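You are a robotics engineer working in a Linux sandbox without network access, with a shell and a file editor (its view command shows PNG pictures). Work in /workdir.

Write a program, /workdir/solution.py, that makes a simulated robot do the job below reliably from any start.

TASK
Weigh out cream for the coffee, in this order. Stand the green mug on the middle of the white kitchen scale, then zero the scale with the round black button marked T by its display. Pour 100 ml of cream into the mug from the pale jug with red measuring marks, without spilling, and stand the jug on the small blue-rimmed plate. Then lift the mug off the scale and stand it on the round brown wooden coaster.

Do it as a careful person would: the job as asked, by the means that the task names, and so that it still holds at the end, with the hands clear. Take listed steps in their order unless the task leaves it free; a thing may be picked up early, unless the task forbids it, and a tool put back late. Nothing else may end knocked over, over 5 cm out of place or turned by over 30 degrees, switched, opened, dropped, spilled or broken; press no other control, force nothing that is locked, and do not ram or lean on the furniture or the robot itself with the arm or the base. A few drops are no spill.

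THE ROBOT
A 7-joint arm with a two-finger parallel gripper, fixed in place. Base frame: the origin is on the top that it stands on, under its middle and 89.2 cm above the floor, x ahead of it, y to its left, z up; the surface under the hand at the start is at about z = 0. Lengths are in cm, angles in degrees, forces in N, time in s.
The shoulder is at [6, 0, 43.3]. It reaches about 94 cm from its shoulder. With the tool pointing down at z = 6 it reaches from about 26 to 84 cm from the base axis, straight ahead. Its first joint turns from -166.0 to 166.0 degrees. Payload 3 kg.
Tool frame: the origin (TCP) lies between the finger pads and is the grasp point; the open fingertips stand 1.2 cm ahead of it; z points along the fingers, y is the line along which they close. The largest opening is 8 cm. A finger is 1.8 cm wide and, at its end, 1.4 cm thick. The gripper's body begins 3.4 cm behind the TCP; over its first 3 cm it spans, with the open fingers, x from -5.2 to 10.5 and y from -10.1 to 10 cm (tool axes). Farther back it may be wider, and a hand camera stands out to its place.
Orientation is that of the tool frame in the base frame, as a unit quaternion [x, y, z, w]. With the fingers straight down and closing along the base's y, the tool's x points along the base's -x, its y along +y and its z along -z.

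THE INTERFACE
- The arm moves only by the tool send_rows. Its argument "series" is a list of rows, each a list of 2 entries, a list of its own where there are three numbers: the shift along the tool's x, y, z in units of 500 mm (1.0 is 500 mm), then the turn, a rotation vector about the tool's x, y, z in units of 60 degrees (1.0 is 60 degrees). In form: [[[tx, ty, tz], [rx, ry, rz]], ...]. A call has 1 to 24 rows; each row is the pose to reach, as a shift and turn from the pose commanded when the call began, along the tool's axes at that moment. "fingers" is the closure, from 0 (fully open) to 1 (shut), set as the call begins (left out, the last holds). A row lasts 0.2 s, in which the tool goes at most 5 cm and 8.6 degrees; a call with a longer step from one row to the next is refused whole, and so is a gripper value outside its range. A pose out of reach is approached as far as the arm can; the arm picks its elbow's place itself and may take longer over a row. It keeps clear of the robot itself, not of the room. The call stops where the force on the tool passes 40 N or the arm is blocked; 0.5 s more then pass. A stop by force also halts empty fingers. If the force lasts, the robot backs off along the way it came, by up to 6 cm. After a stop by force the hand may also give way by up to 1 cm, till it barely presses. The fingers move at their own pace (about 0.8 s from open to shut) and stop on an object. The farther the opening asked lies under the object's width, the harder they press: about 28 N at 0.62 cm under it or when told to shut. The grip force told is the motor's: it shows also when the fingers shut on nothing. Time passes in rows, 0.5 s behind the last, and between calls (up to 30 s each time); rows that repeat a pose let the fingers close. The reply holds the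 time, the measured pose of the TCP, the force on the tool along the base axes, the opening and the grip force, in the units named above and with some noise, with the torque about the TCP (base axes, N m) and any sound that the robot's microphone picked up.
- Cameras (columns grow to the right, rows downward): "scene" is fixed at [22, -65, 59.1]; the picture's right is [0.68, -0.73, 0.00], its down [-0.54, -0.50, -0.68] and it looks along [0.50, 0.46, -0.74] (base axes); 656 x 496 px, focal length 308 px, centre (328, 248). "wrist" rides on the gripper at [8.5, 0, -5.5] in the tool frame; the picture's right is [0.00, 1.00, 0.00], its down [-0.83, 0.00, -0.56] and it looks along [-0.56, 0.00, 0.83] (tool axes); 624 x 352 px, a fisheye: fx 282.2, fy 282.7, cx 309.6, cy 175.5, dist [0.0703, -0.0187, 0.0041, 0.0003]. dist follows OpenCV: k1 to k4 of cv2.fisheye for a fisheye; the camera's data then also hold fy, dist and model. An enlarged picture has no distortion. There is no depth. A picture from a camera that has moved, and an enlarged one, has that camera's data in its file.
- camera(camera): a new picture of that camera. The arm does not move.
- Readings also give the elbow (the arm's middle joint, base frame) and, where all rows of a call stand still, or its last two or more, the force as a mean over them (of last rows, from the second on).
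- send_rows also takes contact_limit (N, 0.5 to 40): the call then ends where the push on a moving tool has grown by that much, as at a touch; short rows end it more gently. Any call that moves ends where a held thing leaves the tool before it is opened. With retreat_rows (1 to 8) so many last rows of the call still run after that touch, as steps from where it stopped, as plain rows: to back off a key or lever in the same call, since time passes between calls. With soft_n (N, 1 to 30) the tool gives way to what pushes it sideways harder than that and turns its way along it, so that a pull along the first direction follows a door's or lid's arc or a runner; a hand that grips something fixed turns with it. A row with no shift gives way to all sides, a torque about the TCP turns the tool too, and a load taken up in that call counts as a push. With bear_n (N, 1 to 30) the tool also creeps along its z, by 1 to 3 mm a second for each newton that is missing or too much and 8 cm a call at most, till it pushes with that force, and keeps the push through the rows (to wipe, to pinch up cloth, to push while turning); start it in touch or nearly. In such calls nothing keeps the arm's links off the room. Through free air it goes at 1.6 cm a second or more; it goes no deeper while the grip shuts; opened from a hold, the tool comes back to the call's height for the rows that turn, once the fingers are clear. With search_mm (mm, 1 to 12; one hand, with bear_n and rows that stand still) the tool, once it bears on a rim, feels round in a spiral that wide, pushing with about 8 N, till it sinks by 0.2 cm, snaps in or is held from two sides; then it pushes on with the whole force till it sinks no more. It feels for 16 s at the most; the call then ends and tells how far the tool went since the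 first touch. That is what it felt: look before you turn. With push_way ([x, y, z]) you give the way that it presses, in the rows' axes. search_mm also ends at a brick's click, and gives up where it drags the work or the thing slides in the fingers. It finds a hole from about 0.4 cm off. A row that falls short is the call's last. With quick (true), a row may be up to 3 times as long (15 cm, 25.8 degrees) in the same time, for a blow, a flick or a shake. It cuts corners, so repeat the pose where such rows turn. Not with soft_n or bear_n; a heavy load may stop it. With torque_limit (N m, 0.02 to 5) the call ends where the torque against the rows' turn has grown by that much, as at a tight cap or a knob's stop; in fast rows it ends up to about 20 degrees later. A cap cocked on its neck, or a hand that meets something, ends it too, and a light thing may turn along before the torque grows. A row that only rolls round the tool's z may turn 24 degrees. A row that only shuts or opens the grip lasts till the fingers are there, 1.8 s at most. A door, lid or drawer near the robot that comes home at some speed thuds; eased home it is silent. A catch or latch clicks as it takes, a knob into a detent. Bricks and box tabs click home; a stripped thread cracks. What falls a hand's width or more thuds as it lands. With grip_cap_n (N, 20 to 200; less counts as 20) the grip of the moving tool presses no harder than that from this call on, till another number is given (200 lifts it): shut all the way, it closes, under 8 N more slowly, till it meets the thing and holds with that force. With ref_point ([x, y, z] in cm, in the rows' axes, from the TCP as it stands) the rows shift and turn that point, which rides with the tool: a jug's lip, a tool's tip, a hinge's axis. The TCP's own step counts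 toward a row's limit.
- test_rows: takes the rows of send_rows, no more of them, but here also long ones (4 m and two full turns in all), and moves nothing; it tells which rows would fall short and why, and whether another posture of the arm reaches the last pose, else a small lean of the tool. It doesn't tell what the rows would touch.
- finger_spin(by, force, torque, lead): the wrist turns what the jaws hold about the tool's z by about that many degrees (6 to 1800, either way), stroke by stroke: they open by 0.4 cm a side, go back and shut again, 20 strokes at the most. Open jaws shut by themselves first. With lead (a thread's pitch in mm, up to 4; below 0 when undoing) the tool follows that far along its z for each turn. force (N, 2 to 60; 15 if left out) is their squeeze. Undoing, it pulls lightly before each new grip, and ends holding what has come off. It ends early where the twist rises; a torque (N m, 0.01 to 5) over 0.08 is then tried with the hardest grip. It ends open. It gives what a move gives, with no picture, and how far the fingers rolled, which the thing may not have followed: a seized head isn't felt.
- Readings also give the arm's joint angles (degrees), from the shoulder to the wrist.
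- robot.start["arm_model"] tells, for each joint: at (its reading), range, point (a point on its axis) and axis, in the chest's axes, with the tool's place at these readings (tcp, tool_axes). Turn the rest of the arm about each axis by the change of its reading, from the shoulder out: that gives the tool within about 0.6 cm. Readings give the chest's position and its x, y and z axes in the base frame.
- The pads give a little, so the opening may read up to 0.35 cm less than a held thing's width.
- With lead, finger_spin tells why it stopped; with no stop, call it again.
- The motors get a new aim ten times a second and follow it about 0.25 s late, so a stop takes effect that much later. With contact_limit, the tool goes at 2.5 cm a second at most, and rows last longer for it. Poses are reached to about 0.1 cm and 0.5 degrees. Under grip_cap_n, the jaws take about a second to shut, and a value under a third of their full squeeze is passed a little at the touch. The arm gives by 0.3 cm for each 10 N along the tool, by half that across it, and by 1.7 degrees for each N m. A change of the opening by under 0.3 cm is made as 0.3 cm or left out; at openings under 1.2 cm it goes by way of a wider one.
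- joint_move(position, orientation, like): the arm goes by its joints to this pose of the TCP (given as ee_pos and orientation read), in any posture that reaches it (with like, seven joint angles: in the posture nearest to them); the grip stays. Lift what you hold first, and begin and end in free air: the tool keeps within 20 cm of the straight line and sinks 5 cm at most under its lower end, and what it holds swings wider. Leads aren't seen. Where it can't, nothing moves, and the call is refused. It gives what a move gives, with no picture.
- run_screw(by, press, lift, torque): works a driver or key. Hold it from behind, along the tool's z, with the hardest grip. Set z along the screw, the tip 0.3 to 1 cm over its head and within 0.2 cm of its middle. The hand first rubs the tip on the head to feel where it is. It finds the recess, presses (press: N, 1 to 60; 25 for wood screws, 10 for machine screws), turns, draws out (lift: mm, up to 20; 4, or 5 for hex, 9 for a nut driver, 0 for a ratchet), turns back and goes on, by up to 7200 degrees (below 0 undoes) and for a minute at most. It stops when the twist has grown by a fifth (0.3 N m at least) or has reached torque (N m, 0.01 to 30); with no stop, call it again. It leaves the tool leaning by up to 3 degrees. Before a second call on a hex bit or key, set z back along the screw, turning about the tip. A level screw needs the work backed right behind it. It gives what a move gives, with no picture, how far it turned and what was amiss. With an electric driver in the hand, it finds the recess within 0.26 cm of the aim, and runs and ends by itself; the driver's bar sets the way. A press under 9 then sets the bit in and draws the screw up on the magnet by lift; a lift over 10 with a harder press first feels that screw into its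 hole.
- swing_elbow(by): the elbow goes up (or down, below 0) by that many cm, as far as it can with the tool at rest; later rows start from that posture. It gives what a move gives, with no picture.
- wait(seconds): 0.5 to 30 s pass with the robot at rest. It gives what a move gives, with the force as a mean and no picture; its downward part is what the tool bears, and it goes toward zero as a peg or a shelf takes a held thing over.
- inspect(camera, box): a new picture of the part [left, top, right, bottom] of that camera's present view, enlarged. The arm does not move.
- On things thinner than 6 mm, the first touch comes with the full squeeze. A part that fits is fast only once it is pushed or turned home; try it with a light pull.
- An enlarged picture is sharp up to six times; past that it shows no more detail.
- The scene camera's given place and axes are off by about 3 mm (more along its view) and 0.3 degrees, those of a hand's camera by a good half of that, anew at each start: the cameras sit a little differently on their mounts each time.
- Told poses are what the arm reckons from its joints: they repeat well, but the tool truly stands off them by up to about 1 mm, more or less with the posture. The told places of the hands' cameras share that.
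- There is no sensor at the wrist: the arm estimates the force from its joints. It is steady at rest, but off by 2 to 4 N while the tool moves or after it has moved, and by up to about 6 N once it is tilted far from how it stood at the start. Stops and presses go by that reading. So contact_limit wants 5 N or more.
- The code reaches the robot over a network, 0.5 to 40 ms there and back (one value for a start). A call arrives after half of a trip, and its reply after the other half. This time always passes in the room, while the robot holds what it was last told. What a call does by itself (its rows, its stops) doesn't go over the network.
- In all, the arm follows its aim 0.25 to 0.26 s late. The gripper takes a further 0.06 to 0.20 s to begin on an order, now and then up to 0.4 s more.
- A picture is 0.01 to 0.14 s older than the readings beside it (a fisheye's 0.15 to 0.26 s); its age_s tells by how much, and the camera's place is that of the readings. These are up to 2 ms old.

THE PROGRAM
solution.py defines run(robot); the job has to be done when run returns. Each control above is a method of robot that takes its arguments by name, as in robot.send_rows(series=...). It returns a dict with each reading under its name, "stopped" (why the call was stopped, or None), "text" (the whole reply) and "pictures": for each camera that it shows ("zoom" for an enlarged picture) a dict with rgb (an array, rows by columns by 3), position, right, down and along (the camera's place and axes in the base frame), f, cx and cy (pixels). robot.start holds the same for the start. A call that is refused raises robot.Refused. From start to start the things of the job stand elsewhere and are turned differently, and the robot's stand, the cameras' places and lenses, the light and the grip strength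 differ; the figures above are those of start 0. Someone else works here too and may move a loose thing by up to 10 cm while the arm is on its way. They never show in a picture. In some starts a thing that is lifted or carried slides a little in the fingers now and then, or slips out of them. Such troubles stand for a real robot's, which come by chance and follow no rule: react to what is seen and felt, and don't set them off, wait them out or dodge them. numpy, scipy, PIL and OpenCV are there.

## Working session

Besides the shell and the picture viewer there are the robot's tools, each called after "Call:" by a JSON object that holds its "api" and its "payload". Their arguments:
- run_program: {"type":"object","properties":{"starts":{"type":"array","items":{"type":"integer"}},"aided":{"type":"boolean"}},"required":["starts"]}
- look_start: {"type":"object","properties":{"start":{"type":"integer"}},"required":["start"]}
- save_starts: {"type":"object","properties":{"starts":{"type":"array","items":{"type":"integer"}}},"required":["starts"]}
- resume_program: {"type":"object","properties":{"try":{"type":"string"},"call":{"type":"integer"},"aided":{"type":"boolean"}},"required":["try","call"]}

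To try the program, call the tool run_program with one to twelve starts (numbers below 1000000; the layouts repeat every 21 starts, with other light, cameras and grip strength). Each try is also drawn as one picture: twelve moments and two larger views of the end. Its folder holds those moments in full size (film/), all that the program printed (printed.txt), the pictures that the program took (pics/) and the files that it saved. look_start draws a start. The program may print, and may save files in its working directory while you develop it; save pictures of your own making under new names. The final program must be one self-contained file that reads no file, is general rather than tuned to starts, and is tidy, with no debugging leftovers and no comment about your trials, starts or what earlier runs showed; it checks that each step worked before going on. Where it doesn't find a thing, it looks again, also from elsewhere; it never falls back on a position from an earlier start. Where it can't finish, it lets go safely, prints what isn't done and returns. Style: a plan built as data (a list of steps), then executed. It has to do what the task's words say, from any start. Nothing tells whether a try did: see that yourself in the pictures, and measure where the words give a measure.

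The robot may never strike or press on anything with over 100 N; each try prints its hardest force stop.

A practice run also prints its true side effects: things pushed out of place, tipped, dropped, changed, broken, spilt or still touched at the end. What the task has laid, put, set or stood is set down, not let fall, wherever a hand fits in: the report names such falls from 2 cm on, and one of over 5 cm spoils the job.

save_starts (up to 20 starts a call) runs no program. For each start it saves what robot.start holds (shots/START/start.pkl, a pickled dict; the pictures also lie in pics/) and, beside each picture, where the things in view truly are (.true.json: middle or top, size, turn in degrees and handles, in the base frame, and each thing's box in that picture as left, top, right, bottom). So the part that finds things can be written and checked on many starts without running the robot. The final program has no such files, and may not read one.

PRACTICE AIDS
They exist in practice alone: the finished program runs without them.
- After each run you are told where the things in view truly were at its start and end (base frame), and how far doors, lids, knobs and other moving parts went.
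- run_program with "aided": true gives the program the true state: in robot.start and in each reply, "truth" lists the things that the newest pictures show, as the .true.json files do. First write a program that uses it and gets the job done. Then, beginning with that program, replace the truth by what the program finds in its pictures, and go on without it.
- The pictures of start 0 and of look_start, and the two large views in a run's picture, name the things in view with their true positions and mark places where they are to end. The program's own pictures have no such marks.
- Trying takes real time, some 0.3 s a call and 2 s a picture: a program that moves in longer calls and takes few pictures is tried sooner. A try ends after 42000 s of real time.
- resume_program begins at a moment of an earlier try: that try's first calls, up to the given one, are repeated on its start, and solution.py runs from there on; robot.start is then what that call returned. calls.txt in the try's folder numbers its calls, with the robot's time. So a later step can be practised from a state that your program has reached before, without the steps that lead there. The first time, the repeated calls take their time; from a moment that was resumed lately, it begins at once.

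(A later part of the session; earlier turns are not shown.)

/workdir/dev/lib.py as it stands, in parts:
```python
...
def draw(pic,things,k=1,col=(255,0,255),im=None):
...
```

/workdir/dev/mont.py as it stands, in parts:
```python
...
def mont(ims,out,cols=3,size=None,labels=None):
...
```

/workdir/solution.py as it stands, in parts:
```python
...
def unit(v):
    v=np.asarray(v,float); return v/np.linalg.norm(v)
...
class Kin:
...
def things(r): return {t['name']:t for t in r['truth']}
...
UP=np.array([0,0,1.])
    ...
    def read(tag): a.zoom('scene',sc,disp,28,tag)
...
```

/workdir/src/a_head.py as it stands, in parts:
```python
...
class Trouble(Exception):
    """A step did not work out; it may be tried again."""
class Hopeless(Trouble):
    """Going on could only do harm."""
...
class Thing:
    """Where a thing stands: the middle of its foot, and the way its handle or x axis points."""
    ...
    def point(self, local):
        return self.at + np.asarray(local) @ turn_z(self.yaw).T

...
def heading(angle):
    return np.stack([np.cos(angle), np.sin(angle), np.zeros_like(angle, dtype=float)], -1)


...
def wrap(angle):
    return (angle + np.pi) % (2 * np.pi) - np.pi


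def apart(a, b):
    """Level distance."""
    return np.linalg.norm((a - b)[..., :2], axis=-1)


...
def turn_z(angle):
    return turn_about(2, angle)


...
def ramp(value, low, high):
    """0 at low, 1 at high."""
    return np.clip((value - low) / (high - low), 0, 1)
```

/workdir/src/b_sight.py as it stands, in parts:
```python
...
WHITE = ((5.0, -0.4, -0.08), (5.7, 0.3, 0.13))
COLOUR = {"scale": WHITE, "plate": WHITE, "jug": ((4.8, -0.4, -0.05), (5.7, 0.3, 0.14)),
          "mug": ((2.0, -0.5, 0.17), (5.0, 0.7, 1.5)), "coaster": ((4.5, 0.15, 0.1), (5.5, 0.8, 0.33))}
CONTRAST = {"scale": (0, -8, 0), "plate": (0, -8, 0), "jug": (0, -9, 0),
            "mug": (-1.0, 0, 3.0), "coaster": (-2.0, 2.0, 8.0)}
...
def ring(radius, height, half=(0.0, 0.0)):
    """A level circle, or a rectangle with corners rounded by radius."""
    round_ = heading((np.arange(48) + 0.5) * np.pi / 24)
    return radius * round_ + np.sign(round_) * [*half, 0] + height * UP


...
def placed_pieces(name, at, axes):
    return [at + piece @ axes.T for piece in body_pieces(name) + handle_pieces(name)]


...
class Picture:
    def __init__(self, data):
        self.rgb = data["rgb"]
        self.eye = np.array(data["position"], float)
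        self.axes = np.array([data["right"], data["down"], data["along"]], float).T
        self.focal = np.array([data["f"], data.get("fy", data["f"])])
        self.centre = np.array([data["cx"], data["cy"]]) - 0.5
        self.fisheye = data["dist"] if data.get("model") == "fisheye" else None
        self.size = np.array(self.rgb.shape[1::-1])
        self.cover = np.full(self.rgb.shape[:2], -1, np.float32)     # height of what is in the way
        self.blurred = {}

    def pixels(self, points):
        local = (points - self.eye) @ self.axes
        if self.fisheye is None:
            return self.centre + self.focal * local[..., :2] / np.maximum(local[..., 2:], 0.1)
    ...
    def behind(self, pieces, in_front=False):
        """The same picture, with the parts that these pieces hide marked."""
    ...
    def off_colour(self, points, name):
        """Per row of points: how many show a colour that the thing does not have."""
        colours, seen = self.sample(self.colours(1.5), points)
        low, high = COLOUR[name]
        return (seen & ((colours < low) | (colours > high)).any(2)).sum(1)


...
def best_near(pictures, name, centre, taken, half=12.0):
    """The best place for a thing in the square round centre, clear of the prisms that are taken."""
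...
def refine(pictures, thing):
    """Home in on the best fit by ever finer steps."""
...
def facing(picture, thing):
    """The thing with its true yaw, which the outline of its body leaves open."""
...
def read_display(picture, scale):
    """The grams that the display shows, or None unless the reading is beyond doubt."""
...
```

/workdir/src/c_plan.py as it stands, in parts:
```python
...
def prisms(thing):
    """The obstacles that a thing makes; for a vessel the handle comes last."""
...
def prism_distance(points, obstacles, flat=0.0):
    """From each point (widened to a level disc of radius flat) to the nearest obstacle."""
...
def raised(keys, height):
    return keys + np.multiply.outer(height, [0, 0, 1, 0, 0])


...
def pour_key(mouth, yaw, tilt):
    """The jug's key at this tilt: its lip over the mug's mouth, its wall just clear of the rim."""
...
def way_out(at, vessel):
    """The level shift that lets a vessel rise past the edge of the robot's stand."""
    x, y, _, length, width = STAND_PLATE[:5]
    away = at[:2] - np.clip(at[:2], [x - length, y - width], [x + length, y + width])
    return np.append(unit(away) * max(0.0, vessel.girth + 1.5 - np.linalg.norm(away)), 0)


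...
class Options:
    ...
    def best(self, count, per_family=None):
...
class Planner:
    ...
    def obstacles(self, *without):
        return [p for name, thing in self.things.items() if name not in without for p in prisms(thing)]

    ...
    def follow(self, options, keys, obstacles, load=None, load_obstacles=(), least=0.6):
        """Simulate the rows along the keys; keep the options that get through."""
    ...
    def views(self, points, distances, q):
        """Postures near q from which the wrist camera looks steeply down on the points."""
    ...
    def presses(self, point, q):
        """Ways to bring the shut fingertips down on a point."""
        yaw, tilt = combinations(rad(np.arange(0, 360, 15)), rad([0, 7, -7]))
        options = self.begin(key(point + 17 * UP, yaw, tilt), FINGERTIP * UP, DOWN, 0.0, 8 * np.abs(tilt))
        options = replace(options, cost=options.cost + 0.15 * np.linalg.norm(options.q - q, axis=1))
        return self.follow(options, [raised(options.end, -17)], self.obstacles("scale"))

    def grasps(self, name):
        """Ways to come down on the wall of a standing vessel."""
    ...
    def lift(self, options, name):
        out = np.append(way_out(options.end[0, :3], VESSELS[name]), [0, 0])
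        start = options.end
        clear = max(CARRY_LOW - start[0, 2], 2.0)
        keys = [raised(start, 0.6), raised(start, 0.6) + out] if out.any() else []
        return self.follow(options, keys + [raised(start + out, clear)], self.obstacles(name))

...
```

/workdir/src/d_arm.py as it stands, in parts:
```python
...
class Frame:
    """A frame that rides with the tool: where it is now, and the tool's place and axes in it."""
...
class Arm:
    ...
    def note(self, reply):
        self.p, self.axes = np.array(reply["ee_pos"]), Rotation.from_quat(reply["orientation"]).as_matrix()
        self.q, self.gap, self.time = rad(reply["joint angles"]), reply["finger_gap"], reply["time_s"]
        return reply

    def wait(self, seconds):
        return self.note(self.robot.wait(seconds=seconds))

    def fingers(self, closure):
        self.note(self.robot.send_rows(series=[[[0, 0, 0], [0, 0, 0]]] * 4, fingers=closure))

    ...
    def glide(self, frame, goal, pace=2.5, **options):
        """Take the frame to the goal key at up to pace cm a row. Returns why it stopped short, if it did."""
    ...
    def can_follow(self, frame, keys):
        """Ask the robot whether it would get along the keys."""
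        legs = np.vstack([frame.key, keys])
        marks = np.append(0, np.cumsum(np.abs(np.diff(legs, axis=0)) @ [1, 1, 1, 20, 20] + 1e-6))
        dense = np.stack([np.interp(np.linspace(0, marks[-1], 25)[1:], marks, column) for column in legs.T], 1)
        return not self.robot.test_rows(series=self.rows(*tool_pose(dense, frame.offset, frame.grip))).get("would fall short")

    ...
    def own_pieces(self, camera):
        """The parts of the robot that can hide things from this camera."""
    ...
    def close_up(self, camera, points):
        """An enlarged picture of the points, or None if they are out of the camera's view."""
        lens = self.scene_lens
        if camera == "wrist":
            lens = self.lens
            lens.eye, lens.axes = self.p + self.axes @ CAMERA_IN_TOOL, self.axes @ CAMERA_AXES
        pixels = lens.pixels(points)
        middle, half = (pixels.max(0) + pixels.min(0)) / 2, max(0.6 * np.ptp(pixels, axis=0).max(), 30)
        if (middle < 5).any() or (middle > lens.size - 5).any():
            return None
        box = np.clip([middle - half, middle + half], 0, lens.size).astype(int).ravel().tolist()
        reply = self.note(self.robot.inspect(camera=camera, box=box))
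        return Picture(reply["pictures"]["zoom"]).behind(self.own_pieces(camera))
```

```bash
cd /workdir; cat > src/e_job.py <<'E'
# ---------------------------------------------------------------------------------------------
# Skills
# ---------------------------------------------------------------------------------------------

GOOD_FIT = 0.45
ANY_THING = (0, 0, 0, 200, 200, 0, 0, 13.0)         # where something not yet found may stand
CELLS = np.array([(x, y, 0.0) for x in range(-25, 101, 25) for y in range(-100, 101, 25) if np.hypot(x, y) < 110])
LOOKOUTS = 52 * heading(rad([0, 50, -50, 95, -95]))
NEAREST = {"scale": 1.2, "plate": 2.5, "coaster": 1.8}      # how far off the middle a vessel may stand


@dataclass
class Hold(Frame):
    """A vessel in the fingers."""
    name: str
    handle: float           # the handle's bearing in the frame
    came_from: np.ndarray


class Job:
    def __init__(self, robot):
        self.arm, self.things, self.hold = Arm(robot), {}, None
        self.planner = Planner(self.arm.model, self.things)
        self.scene_shift = np.zeros(3)
        self.failed_pours = []

    # -- Looking ------------------------------------------------------------------------------

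    def picture(self, camera):
        picture = self.arm.picture(camera)
        if camera == "scene":
            picture.eye = picture.eye + self.scene_shift
        return picture

    def held_pose(self):
        axes = self.arm.axes @ self.hold.grip.T
        return self.arm.p - axes @ self.hold.offset, axes

    def standing(self, *without):
        return [thing for name, thing in self.things.items()
                if name not in without and not (self.hold and self.hold.name == name)]

    def showing(self, name, pictures):
        """The pictures, with whatever else may hide this thing marked."""
        pieces = [piece for other in self.standing(name) for piece in placed_pieces(other.name, other.at, turn_z(other.yaw))]
        if self.hold and self.hold.name != name:
            at, axes = self.held_pose()
            pieces += placed_pieces(self.hold.name, at, axes @ turn_z(self.hold.handle))
        return [picture.behind(pieces) for picture in pictures]

    def taken(self, name, height):
        """The room that other things take up at this height."""
        bodies = [prisms(other)[0] for other in self.standing(name)] + STAND
        return [body for body in bodies if body[6] <= height + 0.5 < body[7]]

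    def floors(self, name, at):
        """The heights at which a thing near this place could be standing."""
        bases = [base for base in self.standing(*VESSELS) if apart(base.at, at) < FOOTPRINT[base.name] + 8]
        return [0.0] + [base.top[2] for base in bases if name in VESSELS]

    def floor_at(self, at):
        under = [base for base in self.standing(*VESSELS) if prism_distance(at * [1, 1, 0], prisms(base)) < 0.1]
        return under[0].top[2] if under else 0.0

    def spot(self, name, pictures, near):
        """The thing's best fit within 12 cm of a place."""
        fits = [refine(pictures, best_near(pictures, name, np.append(near[:2], z), self.taken(name, z)))
                for z in self.floors(name, near)]
        if name in VESSELS:
            fits = [fit for fit in fits if abs(self.floor_at(fit.at) - fit.at[2]) < 0.1] or fits
        return max(fits, key=lambda fit: fit.score)

    def travel(self, options):
        unknown = [ANY_THING] if len(self.things) < len(FOOTPRINT) else []
        return self.arm.travel(options, self.planner.obstacles() + unknown)

    def view(self, points, distances=(34, 42, 50)):
        """Take the wrist camera over the points."""
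        self.travel(self.planner.views(points, distances, self.arm.q))

    def guesses(self, name, pictures):
        """Places where the thing seems to be, likeliest first."""
        pictures = self.showing(name, pictures)
        fits = [best_near(pictures, name, cell, self.taken(name, 0)) for cell in CELLS]
        return sorted((fit for fit in fits if fit.score > GOOD_FIT), key=lambda fit: -fit.score)

    def look_closely(self, name, at, pictures):
        """Fit the thing in a picture from close above. Returns whether it is there."""
        height = VESSELS[name].height if name in VESSELS else 2.0
        self.view(at + ring(FOOTPRINT[name], height + 0.5)[::6])
        pictures.append(self.picture("wrist"))
        shown = self.showing(name, pictures[-1:])
        fit = self.spot(name, shown, at)
        if fit.score > GOOD_FIT:
            self.things[name] = facing(shown[0], fit)
        return fit.score > GOOD_FIT

    def find(self, name, pictures=None):
        """Find a thing anew: where it was, then where the pictures suggest, then from other places."""
        pictures, tried = pictures or [], []
        if name in self.things:
            if self.look_closely(name, self.things[name].at, pictures):
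                return self.things[name]
            pictures.append(self.picture("scene"))
        for lookout in [None, *LOOKOUTS]:
            if lookout is not None:
                self.view(lookout[None], (55, 48))
                pictures += [self.picture("scene"), self.picture("wrist")]
            fresh = [fit.at for fit in self.guesses(name, pictures[-6:]) if all(apart(fit.at, at) > 5 for at in tried)]
            for at in fresh[:1]:
                tried.append(at)
                if self.look_closely(name, at, pictures):
                    return self.things[name]
        raise Hopeless(f"the {name} is not to be seen standing anywhere")

    def glance(self, wrist=None):
        """Without moving, bring the places of the standing things up to date."""
        pictures = [wrist or self.picture("wrist"), self.picture("scene")]
        for old in self.standing():
            shown = self.showing(old.name, pictures)
            still = refine(shown, old)
            moved = self.spot(old.name, shown, old.at) if still.score < 0.7 else still
            if moved.score > max(GOOD_FIT + 0.05, still.score + 0.12) and apart(moved.at, old.at) > 1.5:
                print(f"The {old.name} has been moved.")
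                self.things[old.name] = facing(shown[0], moved) if old.name in VESSELS else replace(
                    moved, yaw=old.yaw + wrap(2 * (moved.yaw - old.yaw)) / 2)
        return pictures

    def pinpoint(self, name, wrist):
        """Correct a thing's place by the wrist camera, if that sees it well. Returns whether it does."""
        fit = refine(self.showing(name, [wrist]), self.things[name])
        if fit.score > GOOD_FIT:
            self.things[name] = fit
        return fit.score > GOOD_FIT

    def reading(self, cameras=("wrist", "scene")):
        """The grams on the display as seen from where the arm is, or None."""
        scale = self.things["scale"]
        for camera in cameras:
            picture = self.arm.close_up(camera, scale.point(DISPLAY + ring(0.1, 0, (4.0, 2.2))))
            if picture:
                picture.eye = picture.eye + (self.scene_shift if camera == "scene" else 0)
                grams = read_display(self.showing("scale", [picture])[0], scale)
                if grams is not None:
                    return grams
        return None

    def read_from_above(self):
        grams = self.reading()
        for distances in [(30, 38), (44, 52)]:
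            if grams is None:
                self.view(self.things["scale"].point(DISPLAY + ring(0.1, 0.5, DISPLAY_HALF)[::6]), distances)
                self.pinpoint("scale", self.picture("wrist"))
                grams = self.reading()
        if grams is None:
            raise Trouble("the display cannot be read")
        return grams

    # -- Handling -----------------------------------------------------------------------------

    def holding(self):
        hold = self.hold
        return self.planner.holding(self.arm.q, hold.key[:3], hold.key[3], hold.offset, hold.grip, hold.handle)

    def check_grip(self):
        """Make sure that the vessel is still held, and see how it hangs. Returns the wrist picture."""
        hold = self.hold
        wrist = self.picture("wrist")
        if self.arm.gap < 0.12:
            raise Trouble(f"the {hold.name} is not in the fingers")
        return wrist

    def pick_up(self, name, onward):
        """Pinch the vessel's wall in a way that suits what is to come, and lift it."""
        thing, vessel = self.find(name), VESSELS[name]
        plans = onward(self.planner.lift(self.planner.grasps(name).best(300, 2), name))
        if not len(plans):
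            raise Trouble(f"no grip on the {name} lets the arm do the rest")
        self.arm.fingers(AJAR)
        plan, frame = self.travel(plans.best(12, 1))
        for height in (vessel.pinch_depth + FINGERTIP + 1.8, 0.0):
            wrist = self.picture("wrist")
            if not self.pinpoint(name, wrist) or apart(self.things[name].at, thing.at) > 1.2:
                raise Trouble(f"the {name} is no longer where it was")
            goal = raised(key(self.things[name].at, frame.key[3]), height)
            if height:
                self.arm.follow(frame, [goal])
            elif self.arm.glide(frame, goal, 0.8, contact_limit=8):
                raise Trouble(f"the fingers ran into the {name}")
        self.arm.fingers(SHUT)
        self.hold = Hold(frame.key, frame.offset, frame.grip, name, plan.handle[0], thing.at)
        if not 0.12 < self.arm.gap < 1.0:
            raise Trouble(f"the fingers did not get the {name}'s wall")
        self.arm.follow(self.hold, plan.paths[2][0, 1:], 1.0)

    def route(self, plans):
        """The cheapest of the plans that the robot agrees it can follow."""
        plans = plans.best(6)
        for i in range(len(plans)):
            if self.arm.can_follow(self.hold, np.vstack([path[i, 1:] for path in plans.paths[1:3]])):
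                return plans[[i]]
        raise Trouble(f"there is no way on with the {self.hold.name} held like this")

    def carry(self, keys):
        """Follow a planned route; its legs in line with each other are run as one."""
        keys = np.vstack([self.hold.key, keys])
        legs = unit(np.diff(keys, axis=0))
        corner = np.append((legs[:-1] * legs[1:]).sum(1) < 0.999, True)
        self.arm.follow(self.hold, keys[1:][corner])

    def lower(self, keys):
        """Bring the vessel down along the keys till it stands, let go and draw the fingers out."""
        hold, floor = self.hold, keys[-1]
        self.arm.follow(hold, keys[:-1], 0.8)
        stopped = self.arm.glide(hold, raised(floor, 0.5), 0.8, contact_limit=6)
        for _ in range(3):
            before = hold.key[2]
            stopped = self.arm.glide(hold, raised(floor, -0.7), 0.15, contact_limit=5)
            if hold.key[2] < floor[2] + 0.2 or hold.key[2] > before - 0.1:
                break
        if not stopped or hold.key[2] > floor[2] + 1.6:
            raise Trouble(f"the {hold.name} did not come to stand where it should")
        self.arm.fingers(AJAR)
        self.things[hold.name], self.hold = Thing(hold.name, floor[:3], hold.key[3] + hold.handle), None
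        self.arm.follow(hold, [raised(hold.key, 3.5)], 1.2)
        self.arm.follow(hold, [raised(floor, APPROACH)])

    def spot_on(self, base, name):
        """The middle of the base, or as near to it as the robot's stand lets the vessel come."""
        spot = self.things[base].top
        out = way_out(spot, VESSELS[name])
        return spot + unit(out) * max(0.0, np.linalg.norm(out) - 1.5)

    def set_downs(self, options, name, base):
        def yaw_cost(handle):
            """On the scale the handle should point away from the display."""
            return 2 * ramp(np.abs(wrap(handle - self.things["scale"].yaw - np.pi / 2)), rad(45), rad(130))

        return self.planner.set_downs(options, name, self.spot_on(base, name), yaw_cost if base == "scale" else None)

    def recover(self):
        """Get back to empty fingers in free air, with nothing let fall."""
        hold, arm = self.hold, self.arm
        arm.wait(0.5)
        if hold and 0.12 < arm.gap < 1.0:
            arm.glide(hold, key(hold.key[:3] + UP, hold.key[3]), 1.5)
            plan = self.route(self.planner.set_downs(self.holding(), hold.name, hold.came_from))
            self.carry(plan.paths[1][0, 1:])
            self.lower(plan.paths[2][0, 1:])
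            return
        if hold:
            self.things[hold.name] = replace(self.things[hold.name], at=np.append(hold.key[:2], self.floor_at(hold.key[:3])))
            self.hold = None
        arm.fingers(AJAR)
        frame = Frame(key(arm.p, 0.0), np.zeros(3), arm.axes)
        arm.glide(frame, raised(frame.key, max(0.0, 21 - arm.p[2])), 1.5, contact_limit=15)

    # -- Steps --------------------------------------------------------------------------------

    def survey(self):
        pictures = [self.picture("scene"), self.picture("wrist")]
        for name in ("scale", "plate", "mug", "coaster", "jug"):
            if name not in self.things:
                self.find(name, pictures)
            if name == "scale":
                scale = self.things["scale"]
                seen = refine(pictures[:1], scale)
                if seen.score > GOOD_FIT:
                    self.scene_shift = self.scene_shift + scale.at - seen.at
                    pictures[0].eye = pictures[0].eye + scale.at - seen.at

    def stand(self, name, base):
        if not self.hold:
            self.pick_up(name, lambda options: self.set_downs(options, name, base))
        plan = None
        for _ in range(5):
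            wrist = self.glance(self.check_grip())[0]
            arrived = plan and apart(self.hold.key[:3], self.things[base].top) < 6
            if arrived:
                self.pinpoint(base, wrist)
                error = self.spot_on(base, name) - plan.end[0, :3]
                if np.linalg.norm(error[:2]) < 1.0:
                    break
            plan = self.route(self.set_downs(self.holding(), name, base))
            self.carry(plan.paths[1][0, 1:])
        else:
            raise Trouble(f"the {base} does not stay in one place")
        self.lower(plan.paths[2][0, 1:] + [*error[:2], 0, 0, 0])
        self.check_stands(name, base)

    def check_stands(self, name, base):
        off = apart(self.find(name).at, self.things[base].top)
        if off > NEAREST[base]:
            raise Trouble(f"the {name} stands {off:.1f} cm off the middle of the {base}")

    def zero_scale(self):
        if abs(self.read_from_above()) < 50:
            print("The scale shows next to nothing already.")
        self.arm.fingers(SHUT)
        for force in (6, 12, 20, 30):
            _, frame = self.travel(self.planner.presses(self.things["scale"].point(BUTTON), self.arm.q))
            before = self.things["scale"].point(BUTTON)
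            self.pinpoint("scale", self.glance()[0])
            button = key(self.things["scale"].point(BUTTON), *frame.key[3:])
            if apart(button[:3], before) > 1.0:
                raise Trouble("the scale is no longer where it was")
            self.arm.follow(frame, [raised(button, 5)])
            if self.arm.glide(frame, raised(button, 0.6), 1.0, contact_limit=8):
                raise Trouble("the fingers met something on their way to the button")
            self.arm.glide(frame, raised(button, -0.35 - 0.035 * force), 0.25, contact_limit=force)
            self.arm.follow(frame, [raised(button, 17)])
            self.arm.wait(1.0)
            if abs(self.read_from_above()) <= 1:
                return
        raise Trouble("the display does not go to zero")

    def pours(self, options):
        return self.set_downs(self.planner.pours(options).best(200, 3 if len(options) > 1 else None), "jug", "plate")

    def pour(self):
        if not self.hold:
            self.pick_up("jug", self.pours)
        plan = None
        for _ in range(5):
            wrist = self.glance(self.check_grip())[0]
            if plan and apart(self.things["mug"].at, planned_for) < 1.0:
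                break
            planned_for = self.things["mug"].at
            plan = self.route(self.pours(self.holding()))
            self.carry(plan.paths[1][0, 1:])
        else:
            raise Trouble("the mug does not stay in one place")
        self.pinpoint("scale", wrist)
        self.tip(TILT_WATCH)
        grams = self.meter_out()
        self.tip(0.0)
        print(f"The scale shows {grams} g of cream.")

    def tip(self, tilt, pace=2.5):
        """Turn the jug to this tilt, with its lip kept on the planned track."""
        mouth, yaw, now = self.things["mug"].at + VESSELS["mug"].height * UP, *self.hold.key[3:]
        knots = [k for k in rad([15, 30, 42, 54]) if min(now, tilt) + 0.05 < k < max(now, tilt) - 0.05]
        tilts = np.array(sorted(knots, reverse=tilt < now) + [tilt])
        self.arm.follow(self.hold, pour_key(mouth, yaw + 0 * tilts, tilts), pace)

    def meter_out(self):
        """Tip the jug little by little, ever more slowly as the display nears the target."""
        tilt, grams = TILT_WATCH, self.reading()
        for _ in range(120):
            before, grams = grams, self.reading()
            print("   pour", np.degrees(tilt).round(1), grams, self.arm.time)
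            if grams is None or before is None:
                tilt += rad(2.5)
                if tilt > rad(48):
                    raise Trouble("the display cannot be read")
                self.tip(tilt)
                continue
            gain, missing = grams - before, TARGET_GRAMS - grams
            if missing <= 0.8 * gain + 0.5:
                self.tip(tilt - rad(10), 3.2)
                self.arm.wait(1.5)
                grams = self.reading()
                if grams >= TARGET_GRAMS - 2:
                    return grams
                continue
            wanted = np.clip(missing / 5, 1.5, 7)
            tilt += rad(np.clip(0.35 * (wanted - gain), -1.0, 2.5))
            if tilt > rad(85):
                raise Hopeless("the jug is empty")
            self.tip(tilt)
            self.arm.wait(0.5)
        raise Trouble("the cream does not run")


# ---------------------------------------------------------------------------------------------
# The plan
# ---------------------------------------------------------------------------------------------

PLAN = [
    ("find the things", Job.survey, ()),
    ("stand the mug on the middle of the scale", Job.stand, ("mug", "scale")),
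    ("zero the scale", Job.zero_scale, ()),
    ("pour 100 ml of cream into the mug", Job.pour, ()),
    ("stand the jug on the plate", Job.stand, ("jug", "plate")),
    ("stand the mug on the coaster", Job.stand, ("mug", "coaster")),
]
ATTEMPTS = 5


def run(robot):
    job = Job(robot)
    for number, (words, skill, arguments) in enumerate(PLAN):
        for attempt in range(1, ATTEMPTS + 1):
            try:
                skill(job, *arguments)
                print(f"Done: {words}.")
                break
            except (Trouble, robot.Refused) as trouble:
                print(f"Trying to {words}: {trouble}.")
                job.recover()
                if isinstance(trouble, Hopeless) or attempt == ATTEMPTS:
                    print("Not done: " + "; ".join(step[0] for step in PLAN[number:]) + ".")
                    return
E
cat > dev/hooks.py <<'E'

# ---- development hooks ----
import pickle, time, traceback
LOG=[]; TRUTH={}; RAW={}
NAMES={'green mug':'mug','pitcher of cream':'jug','used side plate':'plate','birch coaster':'coaster'}
def truth_things(tr):
    T={}
    for t in tr:
        y=rad(t.get('yaw',0))
        if t['name'] in NAMES:
            n=NAMES[t['name']]; off={'mug':1.75,'jug':2.15}.get(n,0)
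            T[n]=Thing(n,np.array([*t['centre'][:2],t['foot_top_z'][0]])-off*heading(y),y,t['tilt'])
        if t['name']=='kitchen scale pan': T['scale']=Thing('scale',np.array([*t['top'][:2],0])-1.8*heading(y+np.pi/2),y)
    return T
class Spy:
    def __init__(s,r): s.r=r; s.start=r.start; s.Refused=r.Refused; s.job=None; s.see(r.start); s.t=0
    def see(s,rep):
        for n,t in truth_things(rep.get('truth') or []).items():
            h=s.job.hold.name if getattr(s,'job',None) and s.job.hold else None
            if n in TRUTH and n!=h and apart(t.at,TRUTH[n].at)>.8 and n!=getattr(s,'lasth',None): print('   [truth] %s moved'%n,TRUTH[n].at.round(1),'->',t.at.round(1),'yaw %.0f->%.0f'%tuple(np.degrees([TRUTH[n].yaw,t.yaw])),'tilt',t.score,'t',rep.get('time_s'),'tcp',rep.get('ee_pos'))
            TRUTH[n]=t
    def __getattr__(s,name):
        def call(**kw):
            try: rep=getattr(s.r,name)(**kw)
            except s.Refused as e: print('   [refused]',name,e); raise
            s.see(rep); j=s.job; s.t=rep.get('time_s',s.t)
            if j and j.hold: s.lasth=j.hold.name
            elif name=='joint_move': s.lasth=None
            if rep.get('stopped') and 'as much as was asked' not in rep['stopped']: print('   [stopped]',name,rep['stopped'],'t',s.t)
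            if name=='test_rows' and rep.get('would fall short'): print('   [test]',rep['text'][:300])
            for w in ('out of reach','heard'):
                if name!='test_rows' and w in rep['text']: i=rep['text'].index(w); print('   [%s]'%name,rep['text'][i:i+100].split('\n')[0],'t',s.t)
            fr=[f.name for f in traceback.extract_stack()[:-1]]; fr=fr[len(fr)-fr[::-1].index('_run'):] if '_run' in fr else fr
            LOG.append(dict(call=name,kw={k:v for k,v in kw.items() if k!='series'},rep={k:v for k,v in rep.items() if k!='text'},stack=fr,things=copy.deepcopy({n:vars(t) for n,t in j.things.items()}) if j else {},hold=copy.deepcopy(vars(j.hold)) if j and j.hold else None,shift=j.scene_shift if j else 0,truth={n:vars(t) for n,t in TRUTH.items()}))
            return rep
        return call
_init=Job.__init__
def init(self,robot): _init(self,robot); robot.job=self
Job.__init__=init
def err(n,t):
    if n not in TRUTH: return ''
    return 'err %.2f dz %.1f yaw %.0f'%(apart(t.at,TRUTH[n].at),t.at[2]-TRUTH[n].at[2],np.degrees(wrap(t.yaw-TRUTH[n].yaw)) if n not in DISCS else 0)
def wrapm(name,after):
    f=getattr(Job,name)
    def g(self,*a,**k):
        r=f(self,*a,**k); after(self,r,*a); return r
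    g.__name__=name; setattr(Job,name,g)
wrapm('look_closely',lambda s,r,n,at,p:print('   look',n,r,*(('%.2f'%s.things[n].score,err(n,s.things[n])) if r else (at.round(0),)),'t',s.arm.time))
wrapm('pinpoint',lambda s,r,n,w:print('   pin',n,r,'%.2f'%s.things[n].score,err(n,s.things[n])))
wrapm('read_from_above',lambda s,r:print('   display',r))
def _cg(s,r):
    n=s.hold.name; at,ax=s.held_pose()
    print('   grip',n,'gap',s.arm.gap,*(('d',((TRUTH[n].at-at)@ax).round(2),'tilt',TRUTH[n].score,'yaw %.0f'%np.degrees(wrap(TRUTH[n].yaw-s.hold.key[3]-s.hold.handle))) if n in TRUTH else ()),'t',s.arm.time)
wrapm('check_grip',_cg)
_run=run
_run.__code__=_run.__code__.replace(co_name='_run')
def run(robot):
    t0=time.time(); spy=Spy(robot)
    try: _run(spy)
    except Exception: print(traceback.format_exc())
    print('   real %.0f s, cpu %.0f s, sim %.0f s, calls %d'%(time.time()-t0,time.process_time(),spy.t,len(LOG)))
    pickle.dump((dict(robot.start),LOG),open('log.pkl','wb'))
E
cat > dev/build.sh <<'E'
#!/bin/sh
# build.sh [dev]: joins the parts into solution.py
cd /workdir
python3 - "$@" <<'P'
import sys,glob
s='\n\n\n'.join(open(f).read().strip('\n') for f in sorted(glob.glob('src/*.py')))+'\n'
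for f in sys.argv[1:]: s+=open('dev/%s.py'%f).read()
compile(s,'solution.py','exec'); open('solution.py','w').write(s); print(s.count('\n'),'lines')
P
E
python3 - <<'E'
s=open('/workdir/src/b_sight.py').read()
s=s.replace('''        self.blurred = {}
''','''        self.blurred = {}
        if self.fisheye is not None:
            rows, columns = np.indices(self.cover.shape)
            self.cover[np.hypot(columns - self.centre[0], rows - self.centre[1]) > 1.12 * self.focal[0]] = 1e3
''')
open('/workdir/src/b_sight.py','w').write(s)
E
sh dev/build.sh hooks
```

```text
1497 lines
```

Call:
{"api": "run_program", "payload": {"starts": [0], "aided": true}}

```text
start 0: the program ran to its end; ended at 0 s after 1 calls; force stops 0; side effects: none; picture: runs/010_start0/film.png
truly, at the start (base frame, cm): green mug middle [34.5, 0.9, 4.9], turned 5.0 degrees; kitchen scale pan top [46.2, -24.8, 1.8], turned -45.0 degrees; kitchen scale tare button middle [42.7, -36.0, 1.9], slid to -0.0 (shut 0.0, open 0.2); pitcher of cream middle [53.3, -47.1, 6.0], turned 9.0 degrees; used side plate middle [60.9, -68.4, 1.0], turned -137.0 degrees; birch coaster middle [25.2, -44.5, 0.4], turned 52.0 degrees; kitchen scale middle [44.9, -26.1, 0.9], turned -45.0 degrees
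truly, at the end (base frame, cm): green mug middle [34.5, 0.9, 4.9], turned 5.0 degrees; kitchen scale pan top [46.2, -24.8, 1.8], turned -45.0 degrees; kitchen scale tare button middle [42.7, -36.0, 1.9], slid to -0.0 (shut 0.0, open 0.2); pitcher of cream middle [53.3, -47.1, 6.0], turned 9.0 degrees; used side plate middle [60.9, -68.4, 1.0], turned -137.0 degrees; birch coaster middle [25.2, -44.5, 0.4], turned 52.0 degrees; kitchen scale middle [44.9, -26.1, 0.9], turned -45.0 degrees
truly, parts that move: kitchen scale tare button slides from 0 (shut) to 2 (open) mm: -0 at the start, -0 to -0 on the way, -0 at the end
Traceback (most recent call last):
  File "solution.py", line 1494, in run
    try: _run(spy)
         ~~~~^^^^^
  File "solution.py", line 1427, in _run
    skill(job, *arguments)
    ~~~~~^^^^^^^^^^^^^^^^^
  File "solution.py", line 1293, in survey
    pictures = [self.picture("scene"), self.picture("wrist")]
                ~~~~~~~~~~~~^^^^^^^^^
  File "solution.py", line 1062, in picture
    picture = self.arm.picture(camera)
  File "solution.py", line 1015, in picture
    reply = self.note(self.robot.camera(camera=camera))
  File "solution.py", line 921, in note
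    self.p, self.axes = np.array(reply["ee_pos"]), Rotation.from_quat(reply["orientation"]).as_matrix()
                                 ~~~~~^^^^^^^^^^
KeyError: 'ee_pos'

   real 1 s, cpu 0 s, sim 0 s, calls 1
```

```bash
cd /workdir; sed -i 's/reply = self.note(self.robot.camera(camera=camera))/reply = self.robot.camera(camera=camera)/; s/reply = self.note(self.robot.inspect(camera=camera, box=box))/reply = self.robot.inspect(camera=camera, box=box)/' src/d_arm.py; sh dev/build.sh hooks
```

```text
1497 lines
```

Call:
{"api": "run_program", "payload": {"starts": [0], "aided": true}}

```text
start 0: the program ran to its end; ended at 54 s after 32 calls; force stops 0; side effects: none; picture: runs/011_start0/film.png
truly, at the start (base frame, cm): green mug middle [34.5, 0.9, 4.9], turned 5.0 degrees; kitchen scale pan top [46.2, -24.8, 1.8], turned -45.0 degrees; kitchen scale tare button middle [42.7, -36.0, 1.9], slid to -0.0 (shut 0.0, open 0.2); pitcher of cream middle [53.3, -47.1, 6.0], turned 9.0 degrees; used side plate middle [60.9, -68.4, 1.0], turned -137.0 degrees; birch coaster middle [25.2, -44.5, 0.4], turned 52.0 degrees; kitchen scale middle [44.9, -26.1, 0.9], turned -45.0 degrees
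truly, at the end (base frame, cm): green mug middle [34.5, 0.9, 4.9], turned 5.0 degrees; kitchen scale pan top [46.2, -24.8, 1.8], turned -45.0 degrees; kitchen scale tare button middle [42.7, -36.0, 1.9], slid to -0.0 (shut 0.0, open 0.2); pitcher of cream middle [53.3, -47.1, 6.0], turned 9.0 degrees; used side plate middle [60.9, -68.4, 1.0], turned -137.0 degrees; birch coaster middle [25.2, -44.5, 0.4], turned 52.0 degrees
truly, parts that move: kitchen scale tare button slides from 0 (shut) to 2 (open) mm: -0 at the start, -0 to -0 on the way, -0 at the end
   look scale True 0.71 err 0.07 dz 0.0 yaw 0 t 8.3
   look plate True 0.77 err 0.19 dz 0.0 yaw 0 t 12.8
   look mug False [33.  0.  0.] t 18.5
Trying to find the things: the mug is not to be seen standing anywhere.
Not done: find the things; stand the mug on the middle of the scale; zero the scale; pour 100 ml of cream into the mug; stand the jug on the plate; stand the mug on the coaster.
   real 115 s, cpu 17 s, sim 54 s, calls 32
```

```bash
cd /workdir; cat >> dev/lib.py <<'E'
for _f in sorted(glob.glob('/workdir/src/[de]_*.py')): exec(compile(open(_f).read(),_f,'exec'))
class FakeRobot:
    Refused=type('Refused',(Exception,),{})
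    def __init__(s,st): s.start=st
def load(run):
    """yields (index, entry, job restored to that moment, Picture or None)"""
    d=glob.glob(f'/workdir/runs/{int(run):03d}_*')[0]; st,L=pickle.load(open(d+'/log.pkl','rb')); rep=st
    for i,e in enumerate(L):
        if 'ee_pos' in e['rep']: rep=e['rep']
        if not e['rep'].get('pictures'): continue
        j=Job(FakeRobot(st)); j.arm.note(rep); j.things.update({n:Thing(**t) for n,t in e['things'].items()}); j.hold=Hold(**e['hold']) if e['hold'] else None; j.scene_shift=e['shift']
        cam=e['kw']['camera']; pic=Picture(list(e['rep']['pictures'].values())[0]).behind(j.arm.own_pieces(cam))
        if cam=='scene': pic.eye=pic.eye+e['shift']
        e['T']={n:Thing(**t) for n,t in e['truth'].items()}; e['cam']=cam; e['zoom']=e['call']=='inspect'; e['tag']='/'.join(e['stack'][-5:-2])
        yield i,e,j,pic
def shade(im,pic,z=1):
    m=cv2.resize((pic.cover>z).astype(np.uint8),im.shape[1::-1],interpolation=cv2.INTER_NEAREST)>0; im[m]=im[m]*.6+[60,0,0]; return im
E
cat > dev/show.py <<'E'
exec(open('/workdir/dev/lib.py').read())
run=sys.argv[1]; want=sys.argv[2:]; ims=[];lab=[]
for i,e,j,pic in load(run):
    if not want: print(i,e['cam'],'zoom' if e['zoom'] else '',e['stack'],e['hold'] and e['hold']['name']); continue
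    if str(i) in want:
        ims.append(shade(draw(pic,j.standing()),pic)); lab.append('%d %s'%(i,e['tag']))
if want: mont(ims,'/workdir/dev/m.png',2 if len(ims)<7 else 3,(624,352 if all(i.shape[0]==352 for i in ims) else 470) if len(ims)<7 else (440,300),lab)
E
python3 dev/show.py 11; python3 dev/show.py 11 1 5 8 11
```

```text
0 scene  ['survey', 'picture', 'picture'] None
1 wrist  ['survey', 'picture', 'picture'] None
3 wrist  ['survey', 'find', 'g', 'look_closely', 'picture', 'picture'] None
5 wrist  ['survey', 'find', 'g', 'look_closely', 'picture', 'picture'] None
8 wrist  ['survey', 'find', 'g', 'look_closely', 'picture', 'picture'] None
10 scene  ['survey', 'find', 'picture', 'picture'] None
11 wrist  ['survey', 'find', 'picture', 'picture'] None
13 scene  ['survey', 'find', 'picture', 'picture'] None
14 wrist  ['survey', 'find', 'picture', 'picture'] None
17 scene  ['survey', 'find', 'picture', 'picture'] None
18 wrist  ['survey', 'find', 'picture', 'picture'] None
21 scene  ['survey', 'find', 'picture', 'picture'] None
22 wrist  ['survey', 'find', 'picture', 'picture'] None
27 scene  ['survey', 'find', 'picture', 'picture'] None
28 wrist  ['survey', 'find', 'picture', 'picture'] None
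```

View /workdir/dev/m.png

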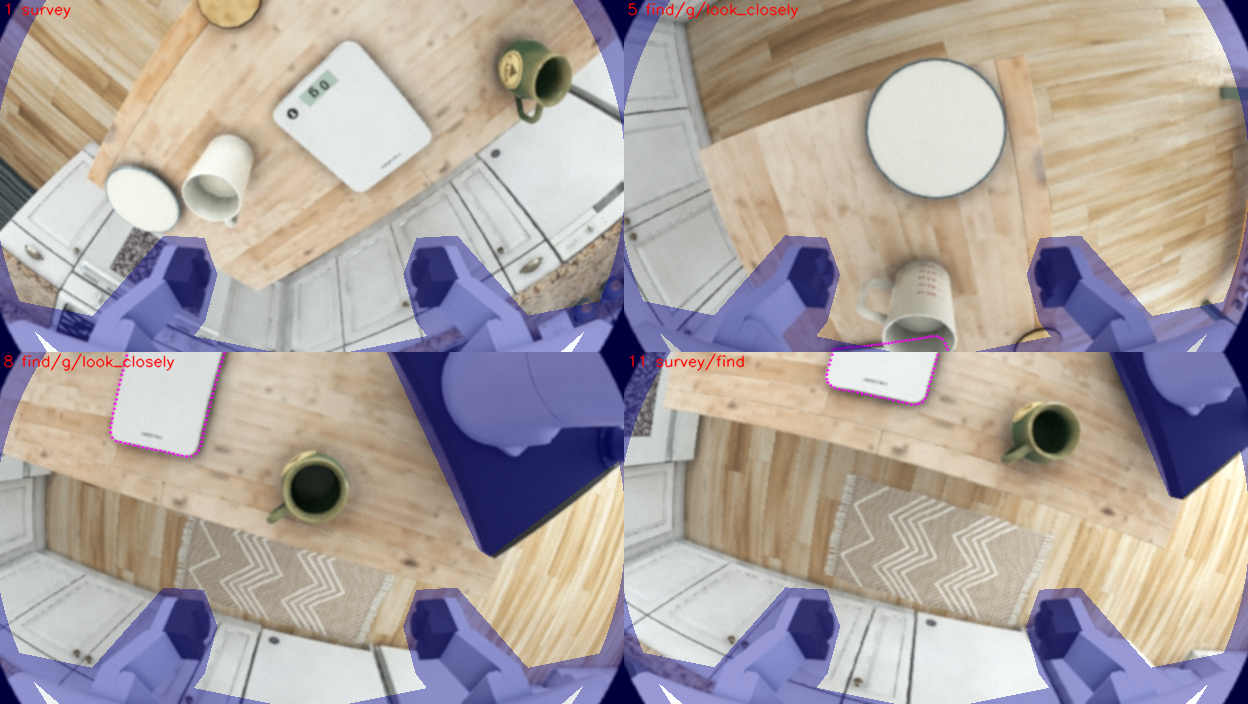

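```bash
cd /workdir; python3 - <<'E'
s=open('src/b_sight.py').read()
a=s.index('WHITE = '); b=s.index('CONTRAST = ')
s=s[:a]+'''WHITE, CREAM = ((4.9, -0.4, -0.08), (5.7, 0.3, 0.13)), ((4.5, -0.4, -0.05), (5.7, 0.3, 0.14))
GREEN, BLACK = ((2.0, -0.5, 0.17), (5.4, 0.8, 1.5)), ((2.0, -0.5, -0.1), (3.9, 0.5, 1.5))
YELLOW = ((4.5, 0.15, 0.1), (5.5, 0.8, 0.33))
COLOURS = {"scale": [WHITE], "plate": [WHITE], "jug": [CREAM], "mug": [GREEN, BLACK], "coaster": [YELLOW]}
'''+s[b:]
s=s.replace('''        low, high = COLOUR[name]
        return (seen & ((colours < low) | (colours > high)).any(2)).sum(1)''','''        for low, high in COLOURS[name]:
            seen &= cv2.inRange(colours, low, high) == 0
        return seen.sum(1)''')
open('src/b_sight.py','w').write(s)
E
cat > dev/crutch.py <<'E'

def _fix(s,n):
    if n in TRUTH and (n not in s.things or apart(s.things[n].at,TRUTH[n].at)>.6 or (n not in DISCS and abs(wrap(s.things[n].yaw-TRUTH[n].yaw))>rad(15))):
        print('   [crutch]',n); s.things[n]=replace(TRUTH[n],score=.5)
_lc,_pp,_gl=Job.look_closely,Job.pinpoint,Job.glance
def look_closely(s,n,at,p):
    r=_lc(s,n,at,p)
    if r or (n in TRUTH and apart(at,TRUTH[n].at)<12): _fix(s,n); return True
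    return r
def pinpoint(s,n,w): _pp(s,n,w); _fix(s,n); return True
def glance(s,w=None):
    r=_gl(s,w)
    for t in s.standing(): _fix(s,t.name)
    return r
Job.look_closely,Job.pinpoint,Job.glance=look_closely,pinpoint,glance
E
cat > /tmp/t.py <<'E'
exec(open('/workdir/dev/lib.py').read())
for i,e,j,pic in load(11):
    if i not in (1,5,8,11): continue
    j.things.update(e['T'])
    for n,t in e['T'].items():
        t0=time.time(); sh=j.showing(n,[pic]); f=facing(sh[0],j.spot(n,sh,t.at+[3.3,-2.6,0])); print(i,n,'%.2f e%.2f yaw %.0f %.1fs'%(f.score,apart(f.at,t.at),np.degrees(wrap(f.yaw-t.yaw)),time.time()-t0))
E
python3 /tmp/t.py; sh dev/build.sh hooks crutch
```

```text
1 mug 0.48 e0.04 yaw 3 0.1s
1 scale 0.66 e0.07 yaw 0 0.1s
1 jug 0.59 e0.10 yaw 3 0.1s
1 plate 0.44 e0.23 yaw 137 0.0s
1 coaster 0.56 e0.19 yaw -52 0.0s
5 mug 0.00 e19.64 yaw 175 0.1s
5 scale 0.06 e18.67 yaw -84 0.1s
5 jug 0.54 e0.08 yaw -1 0.1s
5 plate 0.77 e0.19 yaw 137 0.0s
5 coaster 0.54 e0.09 yaw -52 0.0s
8 mug 0.38 e0.11 yaw -1 0.1s
8 scale 0.56 e0.11 yaw -0 0.1s
8 jug 0.15 e15.96 yaw 95 0.1s
8 plate 0.00 e19.64 yaw 137 0.0s
8 coaster 0.00 e19.64 yaw -52 0.0s
11 mug 0.45 e0.08 yaw -1 0.1s
11 scale 0.53 e0.11 yaw 1 0.1s
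11 jug 0.18 e15.39 yaw -29 0.1s
11 plate 0.00 e19.64 yaw 137 0.0s
11 coaster 0.00 e19.64 yaw -52 0.0s
1514 lines
```

Call:
{"api": "run_program", "payload": {"starts": [0], "aided": true}}

```text
start 0: the program ran to its end; ended at 220 s after 217 calls; force stops 0; side effects: none; picture: runs/012_start0/film.png
truly, at the start (base frame, cm): green mug middle [34.5, 0.9, 4.9], turned 5.0 degrees; kitchen scale pan top [46.2, -24.8, 1.8], turned -45.0 degrees; kitchen scale tare button middle [42.7, -36.0, 1.9], slid to -0.0 (shut 0.0, open 0.2); pitcher of cream middle [53.3, -47.1, 6.0], turned 9.0 degrees; used side plate middle [60.9, -68.4, 1.0], turned -137.0 degrees; birch coaster middle [25.2, -44.5, 0.4], turned 52.0 degrees; kitchen scale middle [44.9, -26.1, 0.9], turned -45.0 degrees
truly, at the end (base frame, cm): green mug middle [27.1, -44.5, 5.7], turned -2.0 degrees; kitchen scale pan top [46.2, -24.8, 1.8], turned -45.0 degrees; kitchen scale tare button middle [42.7, -36.0, 1.9], slid to -0.0 (shut 0.0, open 0.2); pitcher of cream middle [59.9, -67.2, 7.9], turned 145.0 degrees; used side plate middle [60.9, -68.4, 1.0], turned -137.0 degrees; birch coaster middle [25.2, -44.5, 0.4], turned 52.0 degrees
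truly, parts that move: kitchen scale tare button slides from 0 (shut) to 2 (open) mm: -0 at the start, -0 to 1.5 on the way, -0 at the end
yaw 0 t 21.7
   look jug True 0.64 err 0.05 dz 0.0 yaw -1 t 25.1
Done: find the things.
   look mug False [33.  1.  0.] t 27.9
   pin mug True 0.56 err 0.06 dz 0.0 yaw 0
   pin mug True 0.60 err 0.11 dz 0.0 yaw 0
   grip mug gap 0.82 d [ 0.04 -0.26 -0.  ] tilt 2 yaw -4 t 41.8
   grip mug gap 0.82 d [ 0.13 -0.22 -0.07] tilt 2 yaw -4 t 46.5
   pin scale True 0.48 err 0.30 dz 0.0 yaw 0
   look mug True 0.49 err 0.13 dz 0.0 yaw -1 t 57.3
Done: stand the mug on the middle of the scale.
   display 380
   pin scale True 0.68 err 0.13 dz 0.0 yaw -0
   [send_rows] heard: click t 68.5
   display 0
Done: zero the scale.
   look jug True 0.64 err 0.07 dz 0.0 yaw -1 t 74.3
   pin jug True 0.72 err 0.23 dz 0.0 yaw -1
   pin jug True 0.72 err 0.13 dz 0.0 yaw -1
   grip jug gap 0.44 d [-0.49  0.18 -1.19] tilt 6 yaw 3 t 89.0
   grip jug gap 0.46 d [-0.62  0.26 -1.18] tilt 6 yaw 3 t 92.1
   pin scale True 0.57 err 0.11 dz 0.0 yaw 0
   pour 30.0 0 95.2
   pour 32.4 0 97.0
   pour 34.9 0 98.8
   pour 37.4 0 100.6
   pour 39.8 0 102.4
   pour 42.2 0 104.2
   pour 44.7 0 105.9
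   pour 47.2 0 107.7
   pour 49.6 0 109.5
   pour 52.0 0 111.3
   pour 54.5 2 113.0
   pour 56.2 11 114.8
   pour 55.6 12 116.6
   pour 57.6 21 118.4
   pour 57.0 25 120.2
   pour 58.0 29 122.0
   pour 59.0 37 123.8
   pour 58.7 40 125.5
   pour 60.1 46 127.3
   pour 60.4 51 129.1
   pour 61.2 58 130.9
   pour 61.2 61 132.0
   pour 62.6 71 133.8
   pour 61.6 74 135.5
   pour 62.3 75 137.3
   pour 63.7 82 139.1
   pour 62.7 85 140.9
   pour 62.7 86 141.9
   pour 63.4 87 143.7
   pour 63.9 89 145.5
   pour 64.0 90 146.6
   pour 64.3 92 148.3
   pour 64.2 94 150.1
   pour 64.0 95 151.9
   pour 64.2 97 153.7
   pour 64.0 98 155.5
   pour 64.2 99 157.3
The scale shows 98 g of cream.
Done: pour 100 ml of cream into the mug.
   grip jug gap 0.4 d [-0.43  0.49 -1.42] tilt 7 yaw 2 t 165.4
   grip jug gap 0.4 d [-0.5   0.45 -1.49] tilt 7 yaw 2 t 174.2
   pin plate True 0.67 err 0.08 dz 0.0 yaw 0
   look jug False [ 61. -68.   2.] t 184.5
   [crutch] jug
Done: stand the jug on the plate.
   look mug False [ 46. -24.   2.] t 188.6
   pin mug False 0.49 err 0.13 dz 0.0 yaw -1
   pin mug False 0.49 err 0.13 dz 0.0 yaw -1
   grip mug gap 0.76 d [ 0.03 -0.05 -0.05] tilt 0 yaw -2 t 204.7
   grip mug gap 0.76 d [-0.   -0.06 -0.06] tilt 0 yaw -2 t 209.4
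   pin coaster True 0.62 err 0.15 dz 0.0 yaw 0
   look mug False [ 25. -44.   1.] t 220.2
Done: stand the mug on the coaster.
   real 2749 s, cpu 23 s, sim 220 s, calls 217
```

```bash
cd /workdir; head -8 runs/012_start0/printed.txt; ls -l --time-style=full-iso runs/012_start0/pics | awk '{print $7,$9}' | grep png | cut -c1-8,19- | tr '\n' ' '; python3 -c "
import cv2;i=cv2.imread('runs/012_start0/film.png');print(i.shape);cv2.imwrite('dev/m.png',cv2.resize(i,None,fx=1300/i.shape[1],fy=1300/i.shape[1],interpolation=cv2.INTER_AREA))"
```

```text
   look scale True 0.71 err 0.04 dz 0.0 yaw -0 t 7.8
   look plate True 0.77 err 0.11 dz 0.0 yaw 0 t 12.2
   look mug False [33.  0.  0.] t 17.9
   [crutch] mug
   look coaster True 0.53 err 0.12 dz 0.0 yaw 0 t 21.7
   look jug True 0.64 err 0.05 dz 0.0 yaw -1 t 25.1
Done: find the things.
   look mug False [33.  1.  0.] t 27.9
00:00:00 000_scene.png 00:00:00 000_wrist.png 00:00:00 001_scene.png 00:00:00 002_wrist.png 00:00:00 005_wrist.png 00:00:00 007_wrist.png 00:00:00 011_wrist.png 00:00:00 014_wrist.png 00:00:00 016_wrist.png 00:00:00 019_wrist.png 00:00:00 024_wrist.png 00:00:00 026_wrist.png 00:00:00 031_wrist.png 00:00:00 032_scene.png 00:00:00 035_wrist.png 00:00:00 036_scene.png 00:00:00 045_wrist.png 00:00:00 046_zoom.png 00:00:00 049_wrist.png 00:00:00 050_scene.png 00:00:00 057_zoom.png 00:00:00 060_wrist.png 00:00:00 064_wrist.png 00:00:00 066_wrist.png 00:00:00 071_wrist.png 00:00:00 072_scene.png 00:00:00 075_wrist.png 00:00:00 076_scene.png 00:00:00 079_zoom.png 00:00:00 080_zoom.png 00:00:00 083_zoom.png 00:00:00 087_zoom.png 00:00:00 090_zoom.png 00:00:00 093_zoom.png 00:00:00 097_zoom.png 00:00:00 100_zoom.png 00:00:00 103_zoom.png 00:00:00 107_zoom.png 00:00:00 110_zoom.png 00:00:00 113_zoom.png 00:00:00 116_zoom.png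 00:00:00 120_zoom.png 00:00:00 123_zoom.png 00:00:00 126_zoom.png 00:00:00 130_zoom.png 00:00:00 133_zoom.png 00:00:00 136_zoom.png 00:00:00 139_zoom.png 00:00:00 143_zoom.png 00:00:00 146_zoom.png 00:00:00 148_zoom.png 00:00:00 151_zoom.png 00:00:00 154_zoom.png 00:00:00 158_zoom.png 00:00:00 161_zoom.png 00:00:00 164_zoom.png 00:00:00 166_zoom.png 00:00:00 170_zoom.png 00:00:00 173_zoom.png 00:00:00 175_zoom.png 00:00:00 178_zoom.png 00:00:00 181_zoom.png 00:00:00 185_zoom.png 00:00:00 188_zoom.png 00:00:00 191_zoom.png 00:00:00 194_zoom.png 00:00:00 198_zoom.png 00:00:00 203_wrist.png 00:00:00 204_scene.png 00:00:00 209_wrist.png 00:00:00 210_scene.png 00:00:00 218_wrist.png 00:00:00 220_wrist.png 00:00:00 224_wrist.png 00:00:00 226_wrist.png 00:00:00 230_wrist.png 00:00:00 231_scene.png 00:00:00 234_wrist.png 00:00:00 235_scene.png 00:00:00 242_wrist.png (1000, 1280, 3)
```

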